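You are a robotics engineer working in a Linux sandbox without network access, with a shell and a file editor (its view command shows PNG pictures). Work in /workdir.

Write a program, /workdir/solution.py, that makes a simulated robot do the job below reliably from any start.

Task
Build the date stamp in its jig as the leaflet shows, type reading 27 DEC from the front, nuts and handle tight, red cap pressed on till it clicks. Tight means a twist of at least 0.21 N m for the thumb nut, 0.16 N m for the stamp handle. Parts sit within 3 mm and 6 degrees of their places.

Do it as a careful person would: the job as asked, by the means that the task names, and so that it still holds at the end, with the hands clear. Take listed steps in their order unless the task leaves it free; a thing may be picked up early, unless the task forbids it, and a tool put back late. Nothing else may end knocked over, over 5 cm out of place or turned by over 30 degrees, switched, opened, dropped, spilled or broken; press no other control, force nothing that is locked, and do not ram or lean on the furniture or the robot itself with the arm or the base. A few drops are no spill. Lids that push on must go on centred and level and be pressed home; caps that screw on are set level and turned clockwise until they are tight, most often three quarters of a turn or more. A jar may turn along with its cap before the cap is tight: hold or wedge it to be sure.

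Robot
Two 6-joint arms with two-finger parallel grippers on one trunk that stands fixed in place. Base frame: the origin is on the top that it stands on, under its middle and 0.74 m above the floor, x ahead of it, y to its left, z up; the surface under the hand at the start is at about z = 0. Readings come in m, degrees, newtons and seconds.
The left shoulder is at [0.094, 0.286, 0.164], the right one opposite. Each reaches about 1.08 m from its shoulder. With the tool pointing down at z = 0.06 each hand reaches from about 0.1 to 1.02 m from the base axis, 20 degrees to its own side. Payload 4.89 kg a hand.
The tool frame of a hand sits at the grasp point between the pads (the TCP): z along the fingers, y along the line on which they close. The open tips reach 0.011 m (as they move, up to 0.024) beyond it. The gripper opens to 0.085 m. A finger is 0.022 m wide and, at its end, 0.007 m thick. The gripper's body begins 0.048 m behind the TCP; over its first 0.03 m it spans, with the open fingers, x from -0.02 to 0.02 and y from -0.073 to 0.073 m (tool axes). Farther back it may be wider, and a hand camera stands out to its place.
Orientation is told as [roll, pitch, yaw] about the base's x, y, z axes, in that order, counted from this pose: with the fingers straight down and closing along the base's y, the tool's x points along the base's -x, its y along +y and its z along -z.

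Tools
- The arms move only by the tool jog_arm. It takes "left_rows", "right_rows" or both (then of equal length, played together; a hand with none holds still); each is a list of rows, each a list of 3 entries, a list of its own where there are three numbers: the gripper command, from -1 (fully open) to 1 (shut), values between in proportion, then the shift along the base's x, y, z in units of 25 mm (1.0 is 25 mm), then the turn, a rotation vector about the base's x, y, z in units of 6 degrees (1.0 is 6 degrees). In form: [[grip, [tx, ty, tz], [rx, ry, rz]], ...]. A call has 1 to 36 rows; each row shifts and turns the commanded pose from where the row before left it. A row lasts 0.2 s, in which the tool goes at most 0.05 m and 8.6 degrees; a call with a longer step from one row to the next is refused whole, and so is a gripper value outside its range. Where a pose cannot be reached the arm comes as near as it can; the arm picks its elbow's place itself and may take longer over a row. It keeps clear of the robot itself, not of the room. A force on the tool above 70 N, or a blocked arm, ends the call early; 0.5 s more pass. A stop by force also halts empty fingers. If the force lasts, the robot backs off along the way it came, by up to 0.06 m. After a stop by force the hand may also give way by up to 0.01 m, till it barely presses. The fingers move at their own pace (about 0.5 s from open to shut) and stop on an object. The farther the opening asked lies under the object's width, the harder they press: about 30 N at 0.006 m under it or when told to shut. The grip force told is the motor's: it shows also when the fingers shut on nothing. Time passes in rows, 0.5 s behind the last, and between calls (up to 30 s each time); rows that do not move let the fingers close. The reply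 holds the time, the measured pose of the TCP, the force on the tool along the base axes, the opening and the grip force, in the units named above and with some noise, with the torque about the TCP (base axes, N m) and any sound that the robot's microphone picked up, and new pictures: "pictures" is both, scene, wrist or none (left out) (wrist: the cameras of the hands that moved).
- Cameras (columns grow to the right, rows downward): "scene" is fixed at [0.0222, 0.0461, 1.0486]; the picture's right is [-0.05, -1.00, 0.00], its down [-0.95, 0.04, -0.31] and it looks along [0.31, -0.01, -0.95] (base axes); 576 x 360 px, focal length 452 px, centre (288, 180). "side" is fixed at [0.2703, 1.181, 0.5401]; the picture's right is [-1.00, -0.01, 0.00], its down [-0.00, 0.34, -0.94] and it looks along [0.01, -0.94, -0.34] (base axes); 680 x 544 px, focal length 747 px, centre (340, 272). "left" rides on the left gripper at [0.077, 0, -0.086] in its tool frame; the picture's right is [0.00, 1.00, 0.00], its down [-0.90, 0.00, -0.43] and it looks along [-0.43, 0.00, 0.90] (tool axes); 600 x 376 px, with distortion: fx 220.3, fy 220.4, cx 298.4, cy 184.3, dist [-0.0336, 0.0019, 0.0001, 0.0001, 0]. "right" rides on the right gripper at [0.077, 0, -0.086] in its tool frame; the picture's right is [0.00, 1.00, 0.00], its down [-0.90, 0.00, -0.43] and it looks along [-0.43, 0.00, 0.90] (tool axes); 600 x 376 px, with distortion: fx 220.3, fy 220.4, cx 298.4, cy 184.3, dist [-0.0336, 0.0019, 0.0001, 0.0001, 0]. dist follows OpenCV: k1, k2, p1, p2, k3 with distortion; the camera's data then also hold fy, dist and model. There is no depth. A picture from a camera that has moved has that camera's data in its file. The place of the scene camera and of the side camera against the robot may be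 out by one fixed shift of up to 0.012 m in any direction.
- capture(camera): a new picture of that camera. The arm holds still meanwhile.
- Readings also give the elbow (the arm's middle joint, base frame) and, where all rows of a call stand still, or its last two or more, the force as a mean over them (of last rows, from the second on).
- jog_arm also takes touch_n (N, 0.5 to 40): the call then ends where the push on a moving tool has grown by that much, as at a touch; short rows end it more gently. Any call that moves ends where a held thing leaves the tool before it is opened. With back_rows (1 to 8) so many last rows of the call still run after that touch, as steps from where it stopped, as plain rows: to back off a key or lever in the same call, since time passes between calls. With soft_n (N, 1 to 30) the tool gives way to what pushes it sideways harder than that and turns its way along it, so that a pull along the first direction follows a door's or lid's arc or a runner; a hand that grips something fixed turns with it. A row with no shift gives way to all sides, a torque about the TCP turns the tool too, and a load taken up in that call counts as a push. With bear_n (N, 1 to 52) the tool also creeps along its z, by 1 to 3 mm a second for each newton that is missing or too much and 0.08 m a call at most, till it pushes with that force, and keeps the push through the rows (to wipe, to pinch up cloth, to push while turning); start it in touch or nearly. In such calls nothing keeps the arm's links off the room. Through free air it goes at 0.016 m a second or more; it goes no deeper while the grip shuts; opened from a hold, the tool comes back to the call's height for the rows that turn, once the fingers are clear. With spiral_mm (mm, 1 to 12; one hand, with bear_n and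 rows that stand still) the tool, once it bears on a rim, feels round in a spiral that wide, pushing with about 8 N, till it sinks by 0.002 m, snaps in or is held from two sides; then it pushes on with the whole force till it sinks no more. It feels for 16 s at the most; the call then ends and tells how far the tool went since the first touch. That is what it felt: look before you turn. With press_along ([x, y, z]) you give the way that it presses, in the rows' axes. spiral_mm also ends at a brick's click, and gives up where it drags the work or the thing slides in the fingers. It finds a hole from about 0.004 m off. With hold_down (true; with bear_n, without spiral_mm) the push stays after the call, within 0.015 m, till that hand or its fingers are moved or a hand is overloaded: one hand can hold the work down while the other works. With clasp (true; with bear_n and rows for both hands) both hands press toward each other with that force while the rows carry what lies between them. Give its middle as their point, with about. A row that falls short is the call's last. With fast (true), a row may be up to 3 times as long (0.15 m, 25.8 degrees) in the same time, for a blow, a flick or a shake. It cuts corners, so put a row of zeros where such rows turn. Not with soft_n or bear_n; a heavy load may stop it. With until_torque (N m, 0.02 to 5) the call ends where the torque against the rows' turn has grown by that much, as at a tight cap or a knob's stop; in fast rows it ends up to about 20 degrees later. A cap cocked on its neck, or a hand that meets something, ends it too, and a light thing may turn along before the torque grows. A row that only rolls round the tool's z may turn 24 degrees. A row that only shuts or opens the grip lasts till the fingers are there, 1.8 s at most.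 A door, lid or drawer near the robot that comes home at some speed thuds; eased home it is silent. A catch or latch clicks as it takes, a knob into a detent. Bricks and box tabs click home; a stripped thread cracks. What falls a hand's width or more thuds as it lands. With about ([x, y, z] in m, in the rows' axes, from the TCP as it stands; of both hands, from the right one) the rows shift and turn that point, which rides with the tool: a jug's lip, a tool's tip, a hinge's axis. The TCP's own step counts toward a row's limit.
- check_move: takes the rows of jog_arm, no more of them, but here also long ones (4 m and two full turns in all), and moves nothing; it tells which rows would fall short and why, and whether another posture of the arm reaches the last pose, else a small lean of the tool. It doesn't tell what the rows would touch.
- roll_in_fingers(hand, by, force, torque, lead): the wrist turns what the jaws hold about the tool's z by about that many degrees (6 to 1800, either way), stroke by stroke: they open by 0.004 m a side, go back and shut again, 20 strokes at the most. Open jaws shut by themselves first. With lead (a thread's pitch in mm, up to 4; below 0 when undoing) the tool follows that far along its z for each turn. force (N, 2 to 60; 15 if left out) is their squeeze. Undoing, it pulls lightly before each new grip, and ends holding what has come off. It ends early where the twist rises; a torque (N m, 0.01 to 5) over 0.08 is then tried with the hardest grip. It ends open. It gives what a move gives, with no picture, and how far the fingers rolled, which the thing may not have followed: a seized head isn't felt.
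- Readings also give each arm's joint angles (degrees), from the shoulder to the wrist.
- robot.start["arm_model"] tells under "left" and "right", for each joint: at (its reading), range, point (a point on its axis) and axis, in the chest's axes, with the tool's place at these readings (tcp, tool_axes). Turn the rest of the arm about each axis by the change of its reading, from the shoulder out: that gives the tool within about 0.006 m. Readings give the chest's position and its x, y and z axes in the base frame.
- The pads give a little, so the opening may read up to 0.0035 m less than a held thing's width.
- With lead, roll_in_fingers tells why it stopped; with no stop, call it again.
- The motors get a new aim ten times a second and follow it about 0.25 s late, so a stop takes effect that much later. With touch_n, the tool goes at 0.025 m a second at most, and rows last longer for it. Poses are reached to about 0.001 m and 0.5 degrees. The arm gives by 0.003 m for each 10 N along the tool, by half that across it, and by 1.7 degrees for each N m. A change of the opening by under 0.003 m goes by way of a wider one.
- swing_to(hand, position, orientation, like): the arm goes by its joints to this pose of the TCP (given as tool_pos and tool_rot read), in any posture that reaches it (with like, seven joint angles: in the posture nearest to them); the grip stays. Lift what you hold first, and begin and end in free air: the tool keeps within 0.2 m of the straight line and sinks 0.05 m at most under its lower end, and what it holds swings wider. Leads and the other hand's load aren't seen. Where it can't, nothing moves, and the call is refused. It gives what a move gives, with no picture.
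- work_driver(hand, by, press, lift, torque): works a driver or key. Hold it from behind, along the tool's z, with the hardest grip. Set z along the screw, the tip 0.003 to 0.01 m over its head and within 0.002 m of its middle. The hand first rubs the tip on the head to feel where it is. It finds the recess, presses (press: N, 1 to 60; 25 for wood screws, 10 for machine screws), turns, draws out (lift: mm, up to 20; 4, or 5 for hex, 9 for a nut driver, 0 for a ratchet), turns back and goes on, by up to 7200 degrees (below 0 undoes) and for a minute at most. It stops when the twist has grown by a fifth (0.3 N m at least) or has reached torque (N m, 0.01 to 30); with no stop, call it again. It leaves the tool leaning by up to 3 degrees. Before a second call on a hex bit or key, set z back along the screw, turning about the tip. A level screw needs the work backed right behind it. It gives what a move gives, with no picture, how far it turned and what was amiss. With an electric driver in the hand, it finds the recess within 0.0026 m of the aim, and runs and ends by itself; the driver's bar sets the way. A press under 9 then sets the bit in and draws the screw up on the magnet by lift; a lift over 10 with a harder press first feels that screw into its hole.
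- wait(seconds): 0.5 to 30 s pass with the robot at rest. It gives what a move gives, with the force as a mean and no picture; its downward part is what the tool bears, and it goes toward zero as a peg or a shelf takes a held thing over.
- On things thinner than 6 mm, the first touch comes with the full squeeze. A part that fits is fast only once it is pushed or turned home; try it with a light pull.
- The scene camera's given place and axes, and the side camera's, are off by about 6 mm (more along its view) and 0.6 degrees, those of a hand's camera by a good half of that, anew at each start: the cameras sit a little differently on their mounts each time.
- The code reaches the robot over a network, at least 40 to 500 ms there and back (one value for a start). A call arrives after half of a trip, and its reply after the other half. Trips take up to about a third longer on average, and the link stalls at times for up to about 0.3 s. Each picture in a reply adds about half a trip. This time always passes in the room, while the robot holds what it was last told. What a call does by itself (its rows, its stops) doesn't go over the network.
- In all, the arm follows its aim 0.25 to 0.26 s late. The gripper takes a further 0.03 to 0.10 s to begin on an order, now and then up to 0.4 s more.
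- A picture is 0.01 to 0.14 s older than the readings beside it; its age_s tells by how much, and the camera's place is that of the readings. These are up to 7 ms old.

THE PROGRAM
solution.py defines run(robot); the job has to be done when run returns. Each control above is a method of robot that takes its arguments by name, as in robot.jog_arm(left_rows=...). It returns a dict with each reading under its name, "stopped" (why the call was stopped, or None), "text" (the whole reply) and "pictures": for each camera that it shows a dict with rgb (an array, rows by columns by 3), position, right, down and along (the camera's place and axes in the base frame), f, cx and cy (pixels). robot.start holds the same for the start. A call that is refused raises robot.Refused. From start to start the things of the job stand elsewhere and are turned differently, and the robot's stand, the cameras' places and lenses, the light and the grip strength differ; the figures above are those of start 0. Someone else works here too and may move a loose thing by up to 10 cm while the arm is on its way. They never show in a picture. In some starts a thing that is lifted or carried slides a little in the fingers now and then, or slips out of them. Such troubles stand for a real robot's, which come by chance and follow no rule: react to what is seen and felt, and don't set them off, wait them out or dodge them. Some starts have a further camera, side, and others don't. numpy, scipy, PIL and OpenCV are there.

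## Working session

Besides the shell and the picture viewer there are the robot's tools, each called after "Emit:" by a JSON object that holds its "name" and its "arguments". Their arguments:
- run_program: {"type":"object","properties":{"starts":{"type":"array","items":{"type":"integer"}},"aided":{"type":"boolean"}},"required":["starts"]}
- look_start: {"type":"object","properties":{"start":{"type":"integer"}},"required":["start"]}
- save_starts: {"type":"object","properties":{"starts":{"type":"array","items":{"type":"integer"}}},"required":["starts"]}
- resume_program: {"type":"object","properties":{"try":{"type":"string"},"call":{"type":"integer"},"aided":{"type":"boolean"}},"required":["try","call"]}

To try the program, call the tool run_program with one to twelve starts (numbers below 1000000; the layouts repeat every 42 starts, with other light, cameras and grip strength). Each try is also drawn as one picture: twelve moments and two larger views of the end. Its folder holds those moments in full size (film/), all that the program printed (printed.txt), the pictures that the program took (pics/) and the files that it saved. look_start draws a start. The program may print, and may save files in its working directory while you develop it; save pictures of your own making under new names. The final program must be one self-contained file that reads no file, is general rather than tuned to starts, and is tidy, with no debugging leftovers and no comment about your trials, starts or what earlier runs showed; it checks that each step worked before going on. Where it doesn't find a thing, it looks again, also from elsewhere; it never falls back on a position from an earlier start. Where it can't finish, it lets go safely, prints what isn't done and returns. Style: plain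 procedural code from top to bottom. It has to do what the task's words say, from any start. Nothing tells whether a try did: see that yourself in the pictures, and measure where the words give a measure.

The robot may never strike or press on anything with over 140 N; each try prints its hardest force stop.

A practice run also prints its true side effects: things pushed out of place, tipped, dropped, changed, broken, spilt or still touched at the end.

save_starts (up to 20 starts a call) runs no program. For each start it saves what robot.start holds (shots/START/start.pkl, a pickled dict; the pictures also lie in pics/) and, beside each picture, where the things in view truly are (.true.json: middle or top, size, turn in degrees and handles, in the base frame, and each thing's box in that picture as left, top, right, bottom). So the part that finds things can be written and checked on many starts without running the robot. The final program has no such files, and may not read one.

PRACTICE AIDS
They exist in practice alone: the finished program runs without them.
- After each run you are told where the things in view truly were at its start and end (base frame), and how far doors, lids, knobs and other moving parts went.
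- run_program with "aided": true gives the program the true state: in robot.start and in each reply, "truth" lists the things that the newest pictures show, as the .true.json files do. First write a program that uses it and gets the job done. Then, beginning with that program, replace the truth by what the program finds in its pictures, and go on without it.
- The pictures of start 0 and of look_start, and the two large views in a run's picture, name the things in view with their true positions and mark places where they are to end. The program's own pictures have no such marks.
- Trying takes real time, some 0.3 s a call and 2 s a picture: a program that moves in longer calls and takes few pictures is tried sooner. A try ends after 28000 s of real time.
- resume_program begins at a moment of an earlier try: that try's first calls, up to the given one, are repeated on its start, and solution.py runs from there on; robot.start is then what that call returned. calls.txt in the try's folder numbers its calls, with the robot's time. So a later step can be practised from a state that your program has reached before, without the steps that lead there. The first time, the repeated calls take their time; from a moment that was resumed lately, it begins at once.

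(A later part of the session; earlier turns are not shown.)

```bash
cd /workdir; ls; wc -l src/p*.py; cat src/p30_arms.py
```

```text
__pycache__
build.py
c1.py
c2.py
c3.py
cl.py
data.py
dev.py
e1.py
e2.py
ed.py
exp1.py
exp2.py
exp3.py
exp4.py
exp5.py
exp6.py
exp7.py
g1.py
g2.py
gather.py
inj1.py
k1.py
k2.py
k3.py
k4.py
k5.py
k6.py
k7.py
k8.py
layer.py
lg.py
lib.py
mont.py
off.py
pics
runs
scene.py
shots
sl.sh
solution.py
src
src_018
src_019
src_023
src_029
src_old
start0
t1.py
t10.py
t11.py
t12.py
t13.py
t14.py
t15.py
t16.py
t17.py
t18.py
t19.py
t2.py
t20.py
t21.py
t22.py
t23.py
t24.py
t25.py
t26.py
t27.py
t28.py
t3.py
t30.py
t31.py
t32.py
t33.py
t34.py
t35.py
t36.py
t37.py
t38.py
t39.py
t4.py
t40.py
t5.py
t6.py
t7.py
t8.py
t9.py
tr.py
v
why.py
  150 src/p10_geom.py
   60 src/p20_things.py
  335 src/p30_arms.py
  130 src/p40_views.py
  170 src/p50_fit.py
   73 src/p55_signs.py
   93 src/p57_lie.py
  192 src/p60_find.py
  147 src/p70_look.py
  162 src/p80_grips.py
  394 src/p90_work.py
 1906 total


# ---------------------------------------------------------------------------
# The arms: what they reach, what they would touch, and how they are moved.
# ---------------------------------------------------------------------------

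SIDES = {"left": 1, "right": -1}
DOWN = np.diag([-1.0, 1.0, -1.0, 1.0])    # the tool with its fingers straight down
IDLE_WIDTH = 46.0
FREE_AIR = 12.0                           # the room kept round hand and load on the way
LEEWAY = 8.0                              # how much nearer to the wall or itself the arm may go for a part in a corner


class Stuck(Exception):
    """The job cannot go on."""


class Lost(Exception):
    """A part is not where it was, or has left the fingers."""


def tool_at(place, yaw=0.0, pitch=0.0):
    return pose(place, UP * yaw) @ pose(turn=(0, pitch, 0)) @ DOWN


def parking(hand):
    return tool_at({"left": (380, 440, 330), "right": (390, -350, 350)}[hand])


def other_hand(hand):
    return "right" if hand == "left" else "left"


def tool(job, hand):
    """The measured pose of a hand's tool."""
    turn = Rotation.from_euler("xyz", job["reading"][hand + "_tool_rot"], degrees=True)
    return pose(1000 * np.array(job["reading"][hand + "_tool_pos"]), turn.as_rotvec(degrees=True)) @ DOWN


def jaw_width(job, hand):
    return 1000 * job["reading"][hand + "_gripper_width"]


def tip_reach(width):
    """How far the finger tips stand beyond the tool's origin."""
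    return np.sqrt(57 ** 2 - (width / 2 - 6.4) ** 2) - 32.9


def finger_boxes(width):
    """Boxes round pads, knuckles and palm in the tool frame, each as two opposite corners."""
    half, tip = width / 2, tip_reach(width)
    boxes = [((-20, -38, -100), (20, 38, -48))]
    for side in (-1, 1):
        boxes += [((-11, side * half, tip - 10), (11, side * (half + 8.5), tip)),
                  ((-11, side * half, tip - 42), (11, side * (half + 13), tip - 10)),
                  ((-15, side * half, tip - 56), (15, side * (half + 31), tip - 42)),
                  ((-19, side * 10, -92), (19, side * max(half + 31, 62), tip - 56))]
    return [np.sort(corners, 0) for corners in boxes]


def skin(low, high, step):
    """Points all over the faces of a box."""
    ticks = [np.linspace(a, b, int(np.ceil((b - a) / step)) + 1) for a, b in zip(low, high)]
    points = np.stack(np.meshgrid(*ticks), -1).reshape(-1, 3)
    return points[((points == low) | (points == high)).any(1)]


@lru_cache
def hand_cloud(width, step=5.6):
    """Points all over the hand in the tool frame, and the extra room that each needs."""
    clouds = [(skin(low, high, step), 0.0) if high[0] < 12 else (skin(low, high, 2.5 * step), 4.0)
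              for low, high in finger_boxes(width)]
    clouds += [(ring(38, z, 12), 8.0) for z in range(-100, -243, -20)]
    clouds += [(skin((-57, -20, -120), (-30, 20, -83), 20), 8.0), (skin((62, -20, -118), (100, 20, -75), 20), 8.0)]
    return np.vstack([points for points, _ in clouds]), np.concatenate([[extra] * len(p) for p, extra in clouds])


def wrist(job, hand, place, z):
    """The wrist's centre, the heading of the arm's plane and the last axis but one."""
    centre = place - 242 * z
    x, y, _ = centre - job["shoulder"][hand]
    pan = np.degrees(np.arctan2(y, x) + SIDES[hand] * np.arcsin(134 / max(np.hypot(x, y), 134)))
    return centre, pan, unit(np.cross(z, heading(pan + 90)))


def posture(job, hand, T):
    """Where the links are with the tool at T, how far the elbow is bent and the wrist is rolled."""
    shoulder = job["shoulder"][hand]
    centre, pan, axis = wrist(job, hand, T[:3, 3], T[:3, 2])
    ahead, inward = heading(pan), heading(pan - 90 * SIDES[hand])
    bend_point = centre - 100 * axis
    forearm_end = bend_point - 134 * inward
    span = np.linalg.norm(forearm_end - shoulder)
    rise = np.arctan2(forearm_end[2] - shoulder[2], (forearm_end - shoulder) @ ahead)
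    rise += np.arccos(np.clip((span ** 2 + 425 ** 2 - 392 ** 2) / (2 * 425 * span), -1, 1))
    elbow = shoulder + 425 * (np.cos(rise) * ahead + np.sin(rise) * UP)
    return {"pan": pan, "offset": np.hypot(*(centre - shoulder)[:2]),
            "bend": np.degrees(np.arccos(np.clip((span ** 2 - 425 ** 2 - 392 ** 2) / (2 * 425 * 392), -1, 1))),
            "roll": np.degrees(np.arctan2(np.cross(axis, T[:3, 0]) @ T[:3, 2], -axis @ T[:3, 0])),
            "chain": np.array([shoulder * (1, 1, 0), shoulder, shoulder + 138 * inward, elbow + 138 * inward,
                               elbow, forearm_end, bend_point, centre])}


def distance_to_link(points, a, b, slack=0.0):
    share = np.clip((points - a) @ (b - a) / ((b - a) @ (b - a)), 0, 1)
    return (np.linalg.norm(points - a - share[:, None] * (b - a), axis=1) + slack).min()


def along_links(chain, count=5):
    return np.linspace(chain[:-1], chain[1:], count).reshape(-1, 3)


def in_reach(job, hand, T, width):
    """Whether the arm can hold the tool at T without meeting itself, the mast, the parked arm or a wall."""
    arm, leeway = posture(job, hand, T), job["leeway"]
    chain = arm["chain"]
    if arm["offset"] < 145 or abs(arm["pan"]) > 160 or not 15 < arm["bend"] < 156 + leeway / 4 or abs(arm["roll"]) > 168:
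        return False
    corners, extra = hand_cloud(round(width), 22)
    points = carry(T, corners)
    if min(points[:, 1].min() - 20, chain[2:, 1].min() - 80) + leeway < job["table"]["right"]:
        return False
    if max(points[:, 0].max() + 20, chain[:, 0].max() + 75) > job["table"]["back"] or chain[:, 2].max() > 630:
        return False
    mast, parked = (np.zeros(3), 1000 * UP), job["parked"][other_hand(hand)]
    return (distance_to_link(chain[4:], *mast) > 115 and distance_to_link(points, *mast) > 80
            and parked.query(along_links(chain[4:]))[0].min() > 150 and parked.query(points[::2])[0].min() > 105
            and distance_to_link(points, chain[4], chain[5]) > 55
            and all(distance_to_link(points, chain[k], chain[k + 1], 2 * extra) + leeway > least
                    for k, least in enumerate((108, 103, 104))))


def clearance(job, hand, poses, width, things, load=None):
    """The least gap round hand, arm and load at any of the poses."""
    cloud, extra = hand_cloud(round(width))
    if load is not None:
        cloud, extra = np.vstack([cloud, load]), np.concatenate([extra, np.zeros(len(load))])
    least = np.inf
    for T in poses:
        links = along_links(posture(job, hand, T)["chain"][4:])
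        points = np.vstack([carry(T, cloud), links]) + 2 * UP
        least = min(least, (gaps(things, points) - np.concatenate([extra, np.full(len(links), 62)])).min())
    return least


def room(job, hand, poses, width, things, load=None):
    """The clearance at the poses; far below zero if any is out of reach."""
    if not all(in_reach(job, hand, T, width) for T in poses):
        return -np.inf
    return clearance(job, hand, poses, width, things, load)


def line(A, B, step=40.0):
    """Poses on the straight way from A to B."""
    shift, turn = B[:3, 3] - A[:3, 3], turn_between(A, B)
    count = int(max(1, np.ceil(np.linalg.norm(shift) / step), np.ceil(np.linalg.norm(turn) / 8)))
    return [pose(A[:3, 3] + shift * s, turn * s) @ shifted(A, -A[:3, 3]) for s in np.arange(1, count + 1) / count]


def sweep(job, hand, A, B):
    """Poses from A to B on which the wrist rolls evenly, and so keeps within its range."""
    rolls = [posture(job, hand, T)["roll"] for T in (A, B)]
    for count in range(len(line(A, B)), 90):
        poses = []
        for s in np.arange(1, count + 1) / count:
            place, z = (1 - s) * A[:3, 3] + s * B[:3, 3], unit((1 - s) * A[:3, 2] + s * B[:3, 2])
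            ahead = carry(pose(turn=-z * ((1 - s) * rolls[0] + s * rolls[1])), wrist(job, hand, place, z)[2])
            poses.append(pose_from_axes(place, np.cross(ahead, z), z))
        if all(np.linalg.norm(turn_between(P, Q)) < 8.4 for P, Q in zip([A] + poses, poses)):
            return poses
    return line(A, B)


def rows_for(job, hand, poses):
    grip = float(np.clip(1 - job["width"][hand] / 42.5, -1, 1))
    return [[grip, ((B[:3, 3] - A[:3, 3]) / 25).tolist(), (turn_between(A, B) / 6).tolist()]
            for A, B in zip([tool(job, hand)] + poses, poses)]


def too_narrow(job, hand, item):
    """Whether the jaws stand too close to hold a part, even if it has turned square between them."""
    return jaw_width(job, hand) < 0.75 * item["width"] - 2


def follow_load(job, hand):
    """Keeps track of what a hand holds."""
    item = job["held"][hand]
    if item is not None:
        item["pose"] = tool(job, hand) @ item["in_hand"]
        if too_narrow(job, hand, item):
            job["held"][hand] = None
            raise Lost(f"the {item['kind']} slipped out of the fingers")


def move(job, hand, poses, **options):
    """Leads the tool through the poses. Tells whether it got to the last."""
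    rows = rows_for(job, hand, poses)
    for first in range(0, len(rows), 36):
        job["reading"] = job["robot"].jog_arm(**{hand + "_rows": rows[first:first + 36]}, **options)
        job["heard"] += str(job["reading"].get("heard"))
        follow_load(job, hand)
        if job["reading"]["stopped"] or "out of reach" in job["reading"]["text"]:
            return False
    return True


def move_to(job, hand, goal, step=20.0, **options):
    return move(job, hand, line(tool(job, hand), goal, step), **options)


def move_by(job, hand, shift, step=20.0, **options):
    return move_to(job, hand, shifted(tool(job, hand), shift), step, **options)


def set_jaws(job, hand, width):
    job["width"][hand] = width
    move(job, hand, [tool(job, hand)])


def backed(T, by):
    """The tool drawn back along its fingers."""
    return T @ pose((0, 0, -by))


def settle(job, hand, goal, within):
    """Comes at the goal from behind, again and again, till the tool lands on it."""
    for _ in range(7):
        here = tool(job, hand)
        miss = carry(inverse(goal), here[:3, 3])
        if np.hypot(*miss[:2]) < within and abs(miss[2]) < 2 and np.linalg.norm(turn_between(here, goal)) < within + 0.2:
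            return
        move(job, hand, line(here, backed(goal, 6)) + [backed(goal, 3), goal])


def lifted(T, height):
    return shifted(T, UP * max(0.0, height - T[2, 3]))


def detours(job, hand, start, goal):
    """Lists of corners that may lead to the goal, the plainest first."""
    if np.linalg.norm(goal[:2, 3] - start[:2, 3]) < 150:
        yield [goal]
    for height in (115, 150, 200, 260, 320):
        yield [lifted(start, height), lifted(goal, height), goal]
    chance = job["chance"]
    for _ in range(120):
        ends = []
        for T in (start, goal):
            outward = unit((T[:3, 3] - job["shoulder"][hand]) * (1, 1, 0)) + (0.5, 0, 0)
            ends.append(shifted(T, UP * chance.uniform(10, 160) + outward * chance.uniform(0, 70)))
        place = (ends[0][:3, 3] + ends[1][:3, 3]) / 2 + chance.uniform((0, -80, 0), (160, 80, 120))
        via = lifted(tool_at(place, chance.uniform(-90, 90)), 130)
        yield [ends[0], via, ends[1], goal] if chance.random() < 0.6 else [ends[0], ends[1], goal]


def allowed(job, hand, poses):
    """Asks the robot whether it can follow the poses."""
    some = poses[::-1][::-(-len(poses) // 36)][::-1]
    try:
        return "fall short" not in job["robot"].check_move(**{hand + "_rows": rows_for(job, hand, some)})["text"]
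    except job["robot"].Refused:
        return False


def route_to(job, hand, goal, beyond=()):
    """Poses that lead through free air to the goal, from where the arm can go on beyond; or None."""
    start, held = tool(job, hand), job["held"][hand]
    things = others(job, held)
    load = None if held is None else carry(held["in_hand"], held["shape"]["points"][::3])
    width = jaw_width(job, hand)
    at_start, at_goal = clearance(job, hand, [start], width, things, load), room(job, hand, [goal], width, things, load)
    if at_goal < FREE_AIR / 2:
        return None
    leaving, refusals = np.clip(2, at_start - 5, at_start - 1), 0
    for corners in detours(job, hand, start, goal):
        route = []
        for A, B in zip([start] + corners, corners):
            if np.allclose(A, B):
                continue
            leg = sweep(job, hand, A, B)
            needed = min(FREE_AIR, at_goal - 1 if B is goal else np.inf, leaving if not route else np.inf)
            between = [P for Q, R in zip([A] + leg, leg) for P in line(Q, R, 20)]
            measure = room if route or in_reach(job, hand, start, width) else clearance
            if measure(job, hand, between, width, things, load) < needed:
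                break
            route += leg + [B]
        else:
            if allowed(job, hand, route + [goal] + list(beyond)):
                return route or [goal]
            refusals += 1
            if refusals == 4:
                break
    return None


def travel(job, hand, goal, beyond=()):
    """Takes a hand to the goal, with the other one out of its way. Tells whether it got there."""
    for idle in SIDES:
        if idle != hand and np.linalg.norm(tool(job, idle)[:3, 3] - parking(idle)[:3, 3]) > 15:
            park(job, idle)
    route = route_to(job, hand, goal, beyond)
    return route is not None and move(job, hand, route)


def park(job, hand):
    for _ in range(3):
        route = route_to(job, hand, parking(hand))
        if route is not None and move(job, hand, route):
            return
        move_by(job, hand, 30 * UP)
    raise Stuck(f"the {hand} arm finds no way back")


def clear_the_view(job):
    """Draws both hands back and up from where they start, and on to their parking places."""
    drawn_back = {hand: shifted(lifted(tool(job, hand), 305), (-35, 0, 5)) for hand in SIDES}
    for goals, width in ((drawn_back, 85.0), ({hand: parking(hand) for hand in SIDES}, IDLE_WIDTH)):
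        job["width"] = dict.fromkeys(SIDES, width)
        ways = {hand: line(tool(job, hand), goals[hand]) for hand in SIDES}
        count = max(len(way) for way in ways.values())
        job["reading"] = job["robot"].jog_arm(**{
            hand + "_rows": rows_for(job, hand, way + way[-1:] * (count - len(way))) for hand, way in ways.items()})


def new_job(robot):
    job = {"robot": robot, "reading": robot.start, "held": dict.fromkeys(SIDES),
           "table": {"left": np.inf, "right": -np.inf, "back": np.inf},
           "mount": {hand: np.eye(4) for hand in SIDES}, "grey": {}, "barred": [], "leeway": 0, "heard": "",
           "chance": np.random.default_rng(0)}
    job["shoulder"] = {hand: 1000 * np.add(robot.start["chest position"], robot.start["arm_model"][hand]["point"][0])
                       for hand in SIDES}
    job["things"] = [dict(thing("foot", pose(shoulder * (1, 1, 0))), fitted=True) for shoulder in job["shoulder"].values()]
    chains = {hand: np.vstack([posture(job, hand, parking(hand))["chain"], parking(hand)[:3, 3]]) for hand in SIDES}
    job["parked"] = {hand: cKDTree(along_links(chain, 12)) for hand, chain in chains.items()}
    return job
```

```bash
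cd /workdir; cat src/p80_grips.py
```

```text
# ---------------------------------------------------------------------------
# Choosing a grip.
# ---------------------------------------------------------------------------

def hold(place, depth, widths, cost=0.0, turn=(0, 0, 0), slides=(0, 6, -6), floor=-np.inf, lifts=True):
    """A place on a part that the pads can hold: how far the tips reach past it, its width by the way of closing,
    how far off their middle it may lie, the height on the part that the tips must stay above, and whether
    the part can be lifted by it without swinging."""
    return {"pose": pose(place, turn), "depth": depth, "widths": widths, "cost": cost, "slides": slides,
            "floor": floor, "lifts": lifts}


def all_round(width):
    return dict.fromkeys(range(0, 360, 20), width)


AWKWARD = 6.0    # the cost of a grip that serves only to put the part somewhere better
HOLDS = {"block": [hold((0, 0, 30), 6, {0: 24, 90: 20, 180: 24, 270: 20}, slides=(0, 6, -6, 10, -10)),
                   hold((0, 0, 20), 6, {0: 40, 180: 40}, AWKWARD, turn=(90, 0, 0)),
                   hold((0, 0, 30), 6, {spin + skew: width for spin, width in ((0, 29.4), (90, 27), (180, 29.4), (270, 27))
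                                        for skew in (20, -20)}, 2 * AWKWARD)],
         "plate": [hold((x, 0, 4), 2.5, {0: 28, 180: 28}, abs(x) / 15) for x in (0, 20, -20)]
         + [hold((0, 0, 13), 3.5, all_round(8), AWKWARD, slides=(0, 5, -5, 9, -9), floor=9.4)]
         + [hold((x, 0, 4), 2.5, {0: 28, 180: 28}, AWKWARD, lifts=False) for x in (50, -50, 70, -70, 86, -86)],
         "nut": [hold((0, 0, 10.3), 4.8, all_round(27.6))],
         "handle": [hold((0, 0, 55), 10, all_round(33.6))],
         "cap": [hold((0, 0, 6.5), 4, all_round(31.4), slides=(0, 6, -6, 10, -10))]}
# The turns about its own axis in which a part may sit on its seat.
SPINS = {"block": (0,), "plate": (0, 180), "nut": range(0, 360, 24), "handle": range(0, 360, 24), "cap": range(0, 360, 24)}
# How high above its seat a part first meets what it goes into or onto.
ENTRY = {"block": 20.0, "plate": 22.0, "nut": 14.0, "handle": 13.0, "cap": 6.0}
# A thread's pitch, how high above the seat it takes, and the twist in N m to which it is tightened.
THREADS = {"nut": {"pitch": 1.0, "run": 6.1, "twist": 0.28}, "handle": {"pitch": 1.25, "run": 4.9, "twist": 0.22}}
# A nut that is tightened alone tips the plate up. So each stops this far short till both are on.
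NUT_SLACK = 0.8
STEEPEST = 58.0    # how far the tool may lean from straight down


def seat_pose(seat):
    return seat["base"]["pose"] @ pose(seat["place"])


@lru_cache
def grips(kind):
    """The ways to hold a part, as poses of the tool in the part's frame. Plain ones serve to fit it."""
    leans = [0] + [way * lean for lean in (12, 24, 35, 45, 55, 70, 90, 110, 125, 135, 150, 180) for way in (1, -1)]
    found = []
    for part in HOLDS[kind]:
        for (spin, width), lean, slide, share in product(part["widths"].items(), leans, part["slides"], (1, 0.55, 0.1)):
            tips = part["pose"] @ pose(turn=UP * spin) @ pose(turn=(0, lean, 0)) @ DOWN @ pose((slide, 0, share * part["depth"]))
            if (slide and not lean) or tips[2, 3] - 11 * abs(tips[2, 0]) < part["floor"]:
                continue
            plain = lean == 0 and share > 0.5 and part["cost"] < AWKWARD
            found.append({"pose": backed(tips, tip_reach(width)), "width": width, "plain": plain, "lifts": part["lifts"],
                          "cost": part["cost"] + AWKWARD * (not plain and part["cost"] < AWKWARD) + abs(lean) / 20
                          + abs(slide) / 8 + 3 * (1 - share) + 2 * (width < max(part["widths"].values()))})
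    return found


def seat_tools(job, hand, kind, grip, width, seat, things):
    """The poses of the tool, roomy enough and in the order of its roll, that put a part so held on its seat."""
    rises = (0, 12, ENTRY[kind] + 35)
    tools = [seat_pose(seat) @ pose(turn=UP * spin) @ grip for spin in SPINS[kind]]
    tools = [T for T in tools if angle(T[:3, 2], -UP) < (4 if len(tools) > 2 else 9)
             and room(job, hand, [shifted(T, UP * rise) for rise in rises], width + 10, things) > 0.8]
    return sorted(tools, key=lambda T: posture(job, hand, T)["roll"])


def resting_pose(item, grip, width):
    """The best way to put down a part so held: upright, or on its side, or as it lies now.
    Gives how often it must be put down in all till it stands, and the pose."""
    cloud, extra = hand_cloud(round(width + 10))
    tilt = angle(item["pose"][:3, 2], UP)
    ways = [(1, np.eye(4))] + [(2, pose(turn=grip[:3, 1] * quarter)) for quarter in (90, -90) if tilt > 110]
    for stages, P in ways + [(2 + (tilt > 110), item["pose"])] * int(tilt > 60):
        P = shifted(P, -UP * carry(P, item["shape"]["corners"])[:, 2].min())
        if angle((P @ grip)[:3, 2], -UP) < STEEPEST and (carry(P @ grip, cloud)[:, 2] - extra).min() > 1.2:
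            return stages, P
    return np.inf, None


def approach_for(job, hand, T, width, things):
    """From how far back and how wide open the jaws may come at a grip, and a cost for how tight it is; or None."""
    if room(job, hand, [T, shifted(T, 15 * UP), shifted(T, 35 * UP)], width, things) < 2.5:
        return None
    hover = next((back for back in (65, 45, 30) if room(job, hand, [backed(T, back)], IDLE_WIDTH, things) > FREE_AIR / 2 + 1), 0)
    way_in = [backed(T, back) for back in (5, 15, 30, 48) if back <= hover]
    for cost, spare, needed in ((0, 18, 7.0), (0.7, 16, 4.0), (2, 12, 3.0), (4, 8, 2.0)) if hover else ():
        if room(job, hand, [T], width + spare, things) > 2 and room(job, hand, way_in, width + spare, things) > needed:
            return {"hover": hover, "opening": width + spare, "cost": cost + (65 - hover) / 5}
    return None


def is_barred(job, hand, T):
    return any(hand == barred and np.allclose(T[:3, :3], B[:3, :3], atol=0.15) and np.allclose(T[:3, 3], B[:3, 3], atol=8)
               for barred, B in job["barred"])


def plan_grip(job, item, seat, things, most=3):
    """The best grip on a part, or None. It serves to fit the part, or else to put it down so many times at most."""
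    choices, turned = [], {hand: tool(job, hand)[:3, :3] for hand in SIDES}
    under_foot = gaps(all_of(job, "foot"), carry(item["pose"], item["shape"]["points"]) + 80 * UP).min() < 6
    for grip in grips(item["kind"]):
        T = item["pose"] @ grip["pose"]
        if T[2, 2] < -np.cos(np.radians(STEEPEST)) and (grip["plain"] or most) and not (under_foot and grip["lifts"]):
            for hand, side in SIDES.items():
                swing = (3 - np.trace(T[:3, :3].T @ turned[hand])) / 4
                far_side = np.clip(-side * T[1, 3] / 100, -0.3, 1.5)
                choices.append((grip["cost"] + 3 * (1 + T[2, 2]) + 0.6 * swing + far_side, hand, grip, T))
    best = {"cost": np.inf}
    for cost, hand, grip, T in sorted(choices, key=lambda choice: choice[0]):
        if cost > best["cost"]:
            break
        if is_barred(job, hand, T) or not in_reach(job, hand, T, grip["width"] + 8):
            continue
        direct = grip["plain"] and bool(seat_tools(job, hand, item["kind"], grip["pose"], grip["width"], seat, things))
        stages = 0 if direct else resting_pose(item, grip["pose"], grip["width"])[0]
        if not grip["lifts"]:
            stages = stages + 2 if item["pose"][2, 3] < 3 else np.inf
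        cost += AWKWARD * (stages - (not grip["plain"]))
        approach = approach_for(job, hand, T, grip["width"], things) if stages <= most and cost < best["cost"] else None
        if approach is not None and cost + approach["cost"] < best["cost"]:
            best = dict(grip | approach, hand=hand, tool=T, direct=direct, cost=cost + approach["cost"])
    return best if "hand" in best else None


def free_spots(job, hand, item, seat):
    """Poses of the tool that put the part in its hand on the open table, where it can then be taken in a better way."""
    things, grip = others(job, item), inverse(item["in_hand"])
    stages, P = resting_pose(dict(item, pose=item["found"]), item["grip"], item["width"])
    if P is None:
        return
    spots = table_grid(job, 0, 25).reshape(-1, 3).astype(float)
    spots = spots[(spots[:, 0] > 130) & (spots[:, 1] > job["table"]["right"] + 130) & (spots[:, 1] < job["table"]["left"] - 130)]
    gap = gaps(things, spots + 8 * UP, -np.inf)
    cost = np.linalg.norm(spots - middle_of(item), axis=1) - 4 * np.minimum(gap, 80) + np.abs(spots[:, 0] - 330)
    for spot in spots[gap > 40][np.argsort(cost[gap > 40])][:150]:
        stands = [pose(spot, UP * yaw) @ shifted(P, -carry(P, item["shape"]["middle"]) * (1, 1, 0)) for yaw in range(0, 360, 30)]
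        for stand in sorted(stands, key=lambda S: np.linalg.norm(turn_between(tool(job, hand), S @ grip))):
            T = stand @ grip
            if (gaps(things, carry(stand, item["shape"]["points"]), -np.inf).min() > 22
                    and room(job, hand, [shifted(T, 12 * UP), shifted(T, 45 * UP), backed(T, 50)], item["width"] + 12, things) > 11
                    and plan_grip(job, dict(item, pose=stand), seat, things, stages - 1)):
                yield T
                break


def way_to_drag(job, hand, item, seat):
    """Poses of the tool that slide the part in its hand over the table, well into where it can be lifted; or None."""
    here, things, grip = tool(job, hand), others(job, item), item["in_hand"]
    rim = carry(grip, item["shape"]["points"][::2])
    least = min(8.0, gaps(things, carry(here, rim), -np.inf).min() - 1)
    for turn, far, way in product((0, 15, -15, 35, -35), range(60, 250, 30), range(0, 360, 10)):
        poses = line(here, nudged(here, np.concatenate([far * heading(way), turn * UP]), here[:3, 3]), 10)
        if (all(in_reach(job, hand, T, item["width"]) and gaps(things, carry(T, rim), -np.inf).min() > least
                for T in poses[::-1])
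                and room(job, hand, poses + [backed(poses[-1], 50)], item["width"] + 8, things) > 1.5
                and all(plan_grip(job, dict(item, pose=T @ grip), seat, things, 1) for T in (poses[-4], poses[-1]))):
            return poses
    return None
```

```bash
cd /workdir; cat src/p90_work.py
```

```text
# ---------------------------------------------------------------------------
# Handling the parts.
# ---------------------------------------------------------------------------

def withdraw(job, hand):
    """Draws an empty hand back along its fingers till it is in free air."""
    here, width = tool(job, hand), jaw_width(job, hand)
    for back in range(0, 101, 10):
        if room(job, hand, [backed(here, back)], max(width, IDLE_WIDTH), job["things"]) > FREE_AIR + 6:
            break
        if not in_reach(job, hand, backed(here, back + 10), width) and in_reach(job, hand, backed(here, back), width):
            break
    if back:
        move_to(job, hand, backed(here, back), 12)
    if abs(job["width"][hand] - IDLE_WIDTH) > 3:
        set_jaws(job, hand, IDLE_WIDTH)


def release(job, hand, item):
    job["held"][hand] = None
    set_jaws(job, hand, item["width"] + 10)


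def squeeze(job, hand, item, opening):
    """Shuts the jaws, and makes sure that they hold something as wide as the part."""
    set_jaws(job, hand, 0.0)
    if too_narrow(job, hand, item) or jaw_width(job, hand) > item["width"] + 2.5:
        set_jaws(job, hand, opening)
        raise Lost(f"the fingers missed the {item['kind']}")


def may_be(item, sign):
    """Whether a part may be the one with a sign. A block that stands and was seen from close by must show it."""
    if sign is None or item["sign"] == sign:
        return True
    return item["match"] < 0.8 if item["pose"][2, 2] < 0.9 else item["match"] < 0.7 and not item.get("seen")


def inspect(job, item, seat):
    """Looks closely at a part, if it can with the hand that is to take it. Gives the views."""
    plan = plan_grip(job, item, seat, others(job, item))
    hand = plan["hand"] if plan else nearer_hand(middle_of(item))
    views = look_closely(job, hand, item, plan["tool"] if plan else tool(job, hand))
    sight(job, item, views)
    item["seen"] = True
    return views


def allow_leeway(job):
    """Lets the arm go a little nearer to the wall and to itself, and the hand brush the cloth."""
    job["leeway"] = LEEWAY
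    for shirt in all_of(job, "shirt"):
        shirt["shape"]["cloud"] = shirt["shape"]["core"]


def hover_over(job, item, seat):
    """Brings a hand to the start of the best grip on a part that it can get to. Gives the plan."""
    for attempt in range(8):
        plan = plan_grip(job, item, seat, others(job, item))
        if plan is None or attempt == 3:
            allow_leeway(job)
            plan = plan_grip(job, item, seat, others(job, item))
        if plan is None:
            break
        set_jaws(job, plan["hand"], plan["opening"])
        if travel(job, plan["hand"], backed(plan["tool"], plan["hover"]), [plan["tool"], shifted(plan["tool"], 35 * UP)]):
            return plan
        job["barred"].append((plan["hand"], plan["tool"]))
    raise Lost(f"no hand gets at the {item['kind']}")


def grasp(job, item, seat, views):
    """Takes hold of a part that the views show. Gives the plan that it followed, or None."""
    plan = hover_over(job, item, seat)
    hand = plan["hand"]
    confirm(job, item, views + [take_view(job, hand)])
    T = item["pose"] @ plan["pose"]
    if np.linalg.norm(turn_between(plan["tool"], T)) > 10 or not may_be(item, seat["sign"]):
        return None
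    move_to(job, hand, backed(T, min(plan["hover"], 45)))
    if move_to(job, hand, T, 5, touch_n=6):
        settle(job, hand, T, 0.8)
    elif np.linalg.norm(tool(job, hand)[:3, 3] - T[:3, 3]) < 3:
        move_to(job, hand, backed(tool(job, hand), 1.5))
    else:
        job["barred"].append((hand, T))
        raise Lost(f"the fingers met something on the way to the {item['kind']}")
    item.update(width=plan["width"], grip=plan["pose"], found=item["pose"], slid=0.0)
    squeeze(job, hand, item, plan["opening"])
    miss = carry(inverse(tool(job, hand)), T[:3, 3])
    item["in_hand"] = shifted(inverse(plan["pose"]), miss * (1, 0, 1))
    job["held"][hand] = item
    return plan


def set_down(job, hand, seat):
    """Puts what a hand holds on the open table, so that it can be taken in a better way; or else back."""
    item = job["held"][hand]
    spots = islice(free_spots(job, hand, item, seat), 6)
    goal = next((T for T in spots if travel(job, hand, shifted(T, 45 * UP), [T])), None)
    if goal is None:
        goal = item["found"] @ inverse(item["in_hand"])
        job["barred"].append((hand, goal))
        if not travel(job, hand, shifted(goal, 35 * UP), [goal]):
            raise Stuck(f"there is no place to put the {item['kind']} down")
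    move_to(job, hand, shifted(goal, 22 * UP), 8)
    move_to(job, hand, shifted(goal, -6 * UP), 2, touch_n=4)
    release(job, hand, item)
    withdraw(job, hand)


def drag(job, hand, seat):
    """Slides what a hand holds by one end to where it can be taken in the middle."""
    item = job["held"][hand]
    poses = way_to_drag(job, hand, item, seat)
    if poses is None:
        job["barred"].append((hand, tool(job, hand)))
    else:
        move(job, hand, [shifted(T, 0.7 * UP) for T in poses], touch_n=8)
    job["held"][hand] = None
    set_jaws(job, hand, item["width"] + 8)
    withdraw(job, hand)


def offset_from(item, seat):
    """How far a part is beside its seat and above it, and by how much it is turned from how it should sit."""
    local = inverse(seat_pose(seat)) @ item["pose"]
    turned = angle(local[:3, 2], UP)
    if len(SPINS[item["kind"]]) <= 2:
        turned = min(np.linalg.norm(turn_between(pose(turn=UP * spin), local)) for spin in SPINS[item["kind"]])
    return np.hypot(*local[:2, 3]), local[2, 3], turned


def started(item, seat):
    """Whether a part has gone well into or onto its seat."""
    beside, above, turned = offset_from(item, seat)
    return beside < 3.5 and turned < 8 and above < {"nut": 10.0, "handle": 9.0, "cap": 4.0}.get(item["kind"], 8.0)


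def first_tool(job, hand, kind, tools):
    """Of the tool's poses at a seat, the one with the longest way to turn on for a screw, else the handiest."""
    rolls = np.array([posture(job, hand, T)["roll"] for T in tools])
    if kind not in THREADS:
        return tools[np.abs(rolls - posture(job, hand, tool(job, hand))["roll"] / 2).argmin()]
    runs = np.concatenate([[0], np.cumsum(np.diff(rolls) > 30)])
    return tools[np.flatnonzero(runs == np.bincount(runs).argmax())[-1]]


def aim_at_seat(job, hand, seat):
    """Looks at the load and the seat together. Gives the tool's pose that unites them, or None."""
    item, base, view = job["held"][hand], seat["base"], take_view(job, hand)
    check_load(job, hand, view)
    base["pose"] = refine([view], base, others(job, base), FIRM, (2.5, 2, 1.5))["pose"]
    tools = seat_tools(job, hand, item["kind"], inverse(item["in_hand"]), item["width"], seat, others(job, item))
    return next((T for T in tools if np.linalg.norm(turn_between(tool(job, hand), T)) < 11), None)


def lower_onto(job, hand, seat):
    """Carries a part to its seat and lowers it till it rests there. Tells whether it does."""
    item = job["held"][hand]
    entry = ENTRY[item["kind"]]
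    tools = seat_tools(job, hand, item["kind"], inverse(item["in_hand"]), item["width"], seat, others(job, item))
    goal = first_tool(job, hand, item["kind"], tools) if tools else None
    if goal is None or not travel(job, hand, shifted(goal, UP * (entry + 35)), [goal]):
        return False
    for attempt in range(4):
        for _ in range(1 if attempt else 2):
            goal = aim_at_seat(job, hand, seat)
            if goal is None:
                move_by(job, hand, 30 * UP)
                return False
            goal = shifted(goal, bool(attempt) * job["chance"].normal(size=3) * (0.4, 0.4, 0))
            move_to(job, hand, shifted(goal, UP * (entry + 5)), 5, touch_n=6)
            settle(job, hand, shifted(goal, UP * (entry + 5)), 0.55)
        depth = -UP * (entry + 8)
        move_by(job, hand, depth, 2, touch_n=8 if item["kind"] in ("block", "plate") else 4)
        if not started(item, seat) and offset_from(item, seat)[1] > entry - 4:
            move(job, hand, [tool(job, hand)] * 3, bear_n=8, spiral_mm=3)
        if started(item, seat):
            return True
        move_by(job, hand, UP * max(0, entry + 8 - offset_from(item, seat)[1]), 5)
    move_by(job, hand, 30 * UP)
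    return False


def free_roll(job, hand, item, T, way):
    """How far the tool can roll from T, clockwise from above or against it."""
    things, turn = others(job, item), 0
    while turn < 300 and room(job, hand, [T @ pose(turn=UP * way * (turn + 12))], item["width"] + 12, things) > 2.5:
        turn += 12
    return turn


def run_down(job, plan, seat, depth):
    """Turns a nut or the handle so far down its thread, stroke by stroke, or till it is snug."""
    hand = plan["hand"]
    item, here = job["held"][hand], tool(job, hand)
    pitch, above = THREADS[item["kind"]]["pitch"], offset_from(item, seat)[1]
    seated = pose_from_axes(seat_pose(seat)[:3, 3] + UP * plan["pose"][2, 3], here[:3, 1], -UP)
    forth, back = (free_roll(job, hand, item, seated, way) for way in (1, -1))
    stroke, step, to_go, pivot = forth, 8, 360 * depth / pitch, item["pose"][:3, 3]
    while to_go > 0:
        here, stroke = tool(job, hand), min(stroke, to_go)
        turns = np.linspace(0, stroke, int(stroke / step) + 2)[1:]
        poses = [nudged(here, np.array([0, 0, -pitch * turn / 360, 0, 0, -turn]), pivot) for turn in turns]
        snug = not move(job, hand, poses, until_torque=0.08)
        to_go, above = to_go - stroke, above - pitch * stroke / 360
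        if snug or to_go <= 0:
            break
        job["held"][hand] = None
        set_jaws(job, hand, item["width"] + 10)
        lowered = shifted(seated, UP * max(above, 0))
        move(job, hand, [lowered @ pose(turn=UP * turn) for turn in np.linspace(forth, -back, (forth + back) // 22 + 2)])
        squeeze(job, hand, item, item["width"] + 10)
        stroke, step, pivot = max(forth + back, 24), 12, tool(job, hand)[:3, 3]


def tighten(job, plan, item, seat):
    """Screws a nut or the handle home, and lets go of it. Tells whether it took the full twist."""
    hand, thread = plan["hand"], THREADS[item["kind"]]
    run_down(job, plan, seat, offset_from(item, seat)[1] + 2.5 * thread["pitch"])
    job["held"][hand], job["width"][hand] = None, item["width"] + 10
    for _ in range(2):
        job["reading"] = job["robot"].roll_in_fingers(hand=hand, by=540, lead=thread["pitch"], torque=thread["twist"])
        if "torque asked for" in str(job["reading"]["stopped"]):
            return True
    return False


def press_home(job, hand):
    """Presses the cap down till it clicks. Tells whether it did."""
    for options in ({"bear_n": 16}, {"bear_n": 24, "spiral_mm": 2}):
        if "snap" in job["heard"] or "click" in job["heard"]:
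            break
        move(job, hand, [tool(job, hand)] * 8, **options)
    return "snap" in job["heard"] or "click" in job["heard"]


def sits_right(job, item, seat, views):
    """Whether the views show a part on its seat. A nut that is not yet tight may stand a little higher."""
    things, spins = others(job, item), [seat_pose(seat) @ pose(turn=UP * spin) for spin in SPINS[item["kind"]]]
    seated = dict(item, pose=min(spins, key=lambda T: np.linalg.norm(turn_between(item["pose"], T))))
    fit = max((refine(views, seated, things, LEVEL, reaches) for reaches in ((2, 1.5, 1.5), (6, 4, 3, 2, 1.5))),
              key=lambda fit: fit["evidence"])
    if seat["sign"] is not None:
        fit = read_sign(views, fit, things)
    beside, above, turned = offset_from(fit, seat)
    if len(views) < 2 or fit["support"] < FAIR_SUPPORT[item["kind"]] or fit["sign"] != seat["sign"]:
        return False
    slack = NUT_SLACK * (item["kind"] == "nut" and not seat.get("tighten"))
    right = beside < 2.5 and -2.2 < above < 2.2 + slack and turned < 5
    item["pose"] = shifted(fit["pose"], -above * UP) if right and not slack else fit["pose"]
    return right


def place_part(job, item, seat):
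    """One attempt to get a part onto its seat, or at least into a better place. Tells whether it is fitted."""
    kind, views = item["kind"], inspect(job, item, seat)
    if kind not in ROUND and started(item, seat) and sits_right(job, item, seat, views):
        return True
    plan = grasp(job, item, seat, views) if may_be(item, seat["sign"]) else None
    if plan is None:
        return False
    hand, fast = plan["hand"], True
    if not plan["lifts"]:
        drag(job, hand, seat)
        return False
    if not (plan["plain"] and started(item, seat)):
        move_by(job, hand, 35 * UP, 5, touch_n=15)
        job["heard"] = ""
        if not (plan["direct"] and lower_onto(job, hand, seat)):
            set_down(job, hand, seat)
            return False
    elif kind not in THREADS:
        move_by(job, hand, -8 * UP, 1, touch_n=4)
    if kind == "cap":
        fast = press_home(job, hand)
    elif kind == "handle" or seat.get("tighten"):
        fast = tighten(job, plan, item, seat)
    elif kind == "nut":
        run_down(job, plan, seat, min(offset_from(item, seat)[1], THREADS[kind]["run"]) - NUT_SLACK)
    release(job, hand, item)
    item["pose"] = shifted(item["pose"], -UP * offset_from(item, seat)[1])
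    withdraw(job, hand)
    return sits_right(job, item, seat, look_closely(job, hand, item, tool(job, hand))) and fast


def choose(job, seat):
    """The loose part that is likeliest to be the right one for a seat, or None."""
    loose = [item for item in all_of(job, seat["kind"]) if not item["fitted"] and may_be(item, seat["sign"])]
    if seat["sign"] is not None:
        return max(loose, key=lambda item: item["matches"][seat["sign"]], default=None)
    return min(loose, key=lambda item: (not started(item, seat), item.get("attempts", 0) // 3, -round(item["pose"][2, 2], 1),
                                        np.linalg.norm(middle_of(item) - seat_pose(seat)[:3, 3])), default=None)


def install(job, seat):
    """Finds the part for a seat and fits it there. When it is lost, it is looked for nearby, then everywhere."""
    losses = 0
    for _ in range(16):
        item = choose(job, seat)
        if item is None:
            survey(job)
            continue
        item["attempts"] = item.get("attempts", 0) + 1
        try:
            item["fitted"] = place_part(job, item, seat)
        except Lost as lost:
            print(f"{seat['name']}: {lost}; looking again")
            for hand in SIDES:
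                withdraw(job, hand)
            job["things"], losses = others(job, item), losses + 1
            if losses % 2:
                search_near(job, item["kind"], middle_of(item))
            else:
                survey(job)
        if item["fitted"]:
            seat["part"], job["barred"], job["leeway"] = item, [], 0
            return
    raise Stuck(f"the {seat['name']} " + ("would not go to its place" if item else "is not in sight"))


def check_type(job, seats):
    """Reads the whole line of type from the front, and sets again any block that is amiss."""
    frame = seats[0]["base"]
    for _ in range(3):
        place = carry(frame["pose"], (0, 0, 50))
        hand = max(SIDES, key=lambda hand: np.linalg.norm(tool(job, hand)[:3, 3] - parking(hand)[:3, 3]))
        views = look_at(job, hand, place, tool_at(place), 40, (50, -50))
        amiss = [seat for seat in seats if not sits_right(job, seat["part"], seat, views)]
        if not amiss:
            return
        for seat in amiss:
            seat.pop("part")["fitted"] = False
            install(job, seat)
    raise Stuck("the type does not stay in its pockets")


def tighten_nuts(job, seats):
    """Tightens both nuts, the higher one first, and then that one again."""
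    first, second = sorted(seats, key=lambda seat: -offset_from(seat["part"], seat)[1])
    for seat in (first, second, first):
        seat["tighten"], seat.pop("part")["fitted"] = True, False
        install(job, seat)


def let_go(job):
    """Puts down whatever is still in a hand, and takes the hands away."""
    for hand in SIDES:
        try:
            if job["held"][hand] is not None:
                move_by(job, hand, -UP * job["held"][hand]["pose"][2, 3], 5, touch_n=4)
                release(job, hand, job["held"][hand])
        except Lost as lost:
            print(lost)
        withdraw(job, hand)
    for hand in SIDES:
        try:
            park(job, hand)
        except Stuck as stuck:
            print(stuck)


# The stamp in the leaflet's order: what each step is called, its part and sign, what that goes on, and where on it.
STEPS = ([(f"type block {sign}", "block", sign, "frame", (x, 0, 14)) for sign, x in TYPE.items()]
         + [("top plate", "plate", None, "frame", (0, 0, 54))]
         + [(f"{side} thumb nut", "nut", None, "frame", (x, 0, 62)) for side, x in zip(("left", "right"), POSTS)]
         + [("handle", "handle", None, "plate", (0, 0, 8)), ("red cap", "cap", None, "handle", (0, 0, 67))])


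def take_step(job, seats, seat):
    """Finishes what a part will cover or rest on, and fits the part."""
    if seat["kind"] == "plate":
        check_type(job, [other for other in seats if other["kind"] == "block"])
    if seat["kind"] == "handle":
        tighten_nuts(job, [other for other in seats if other["kind"] == "nut"])
    seat["base"] = next(item for item in all_of(job, seat["on"]) if item["fitted"])
    install(job, seat)
    print(f"{seat['name']}: fitted")


def run(robot):
    job = new_job(robot)
    seats = [dict(zip(("name", "kind", "sign", "on", "place"), step)) for step in STEPS]
    try:
        clear_the_view(job)
        survey(job)
        for seat in seats:
            take_step(job, seats, seat)
    except (Stuck, robot.Refused) as trouble:
        print(f"Stopped: {trouble}. Not done: {', '.join(seat['name'] for seat in seats if 'part' not in seat)}.")
    let_go(job)
```

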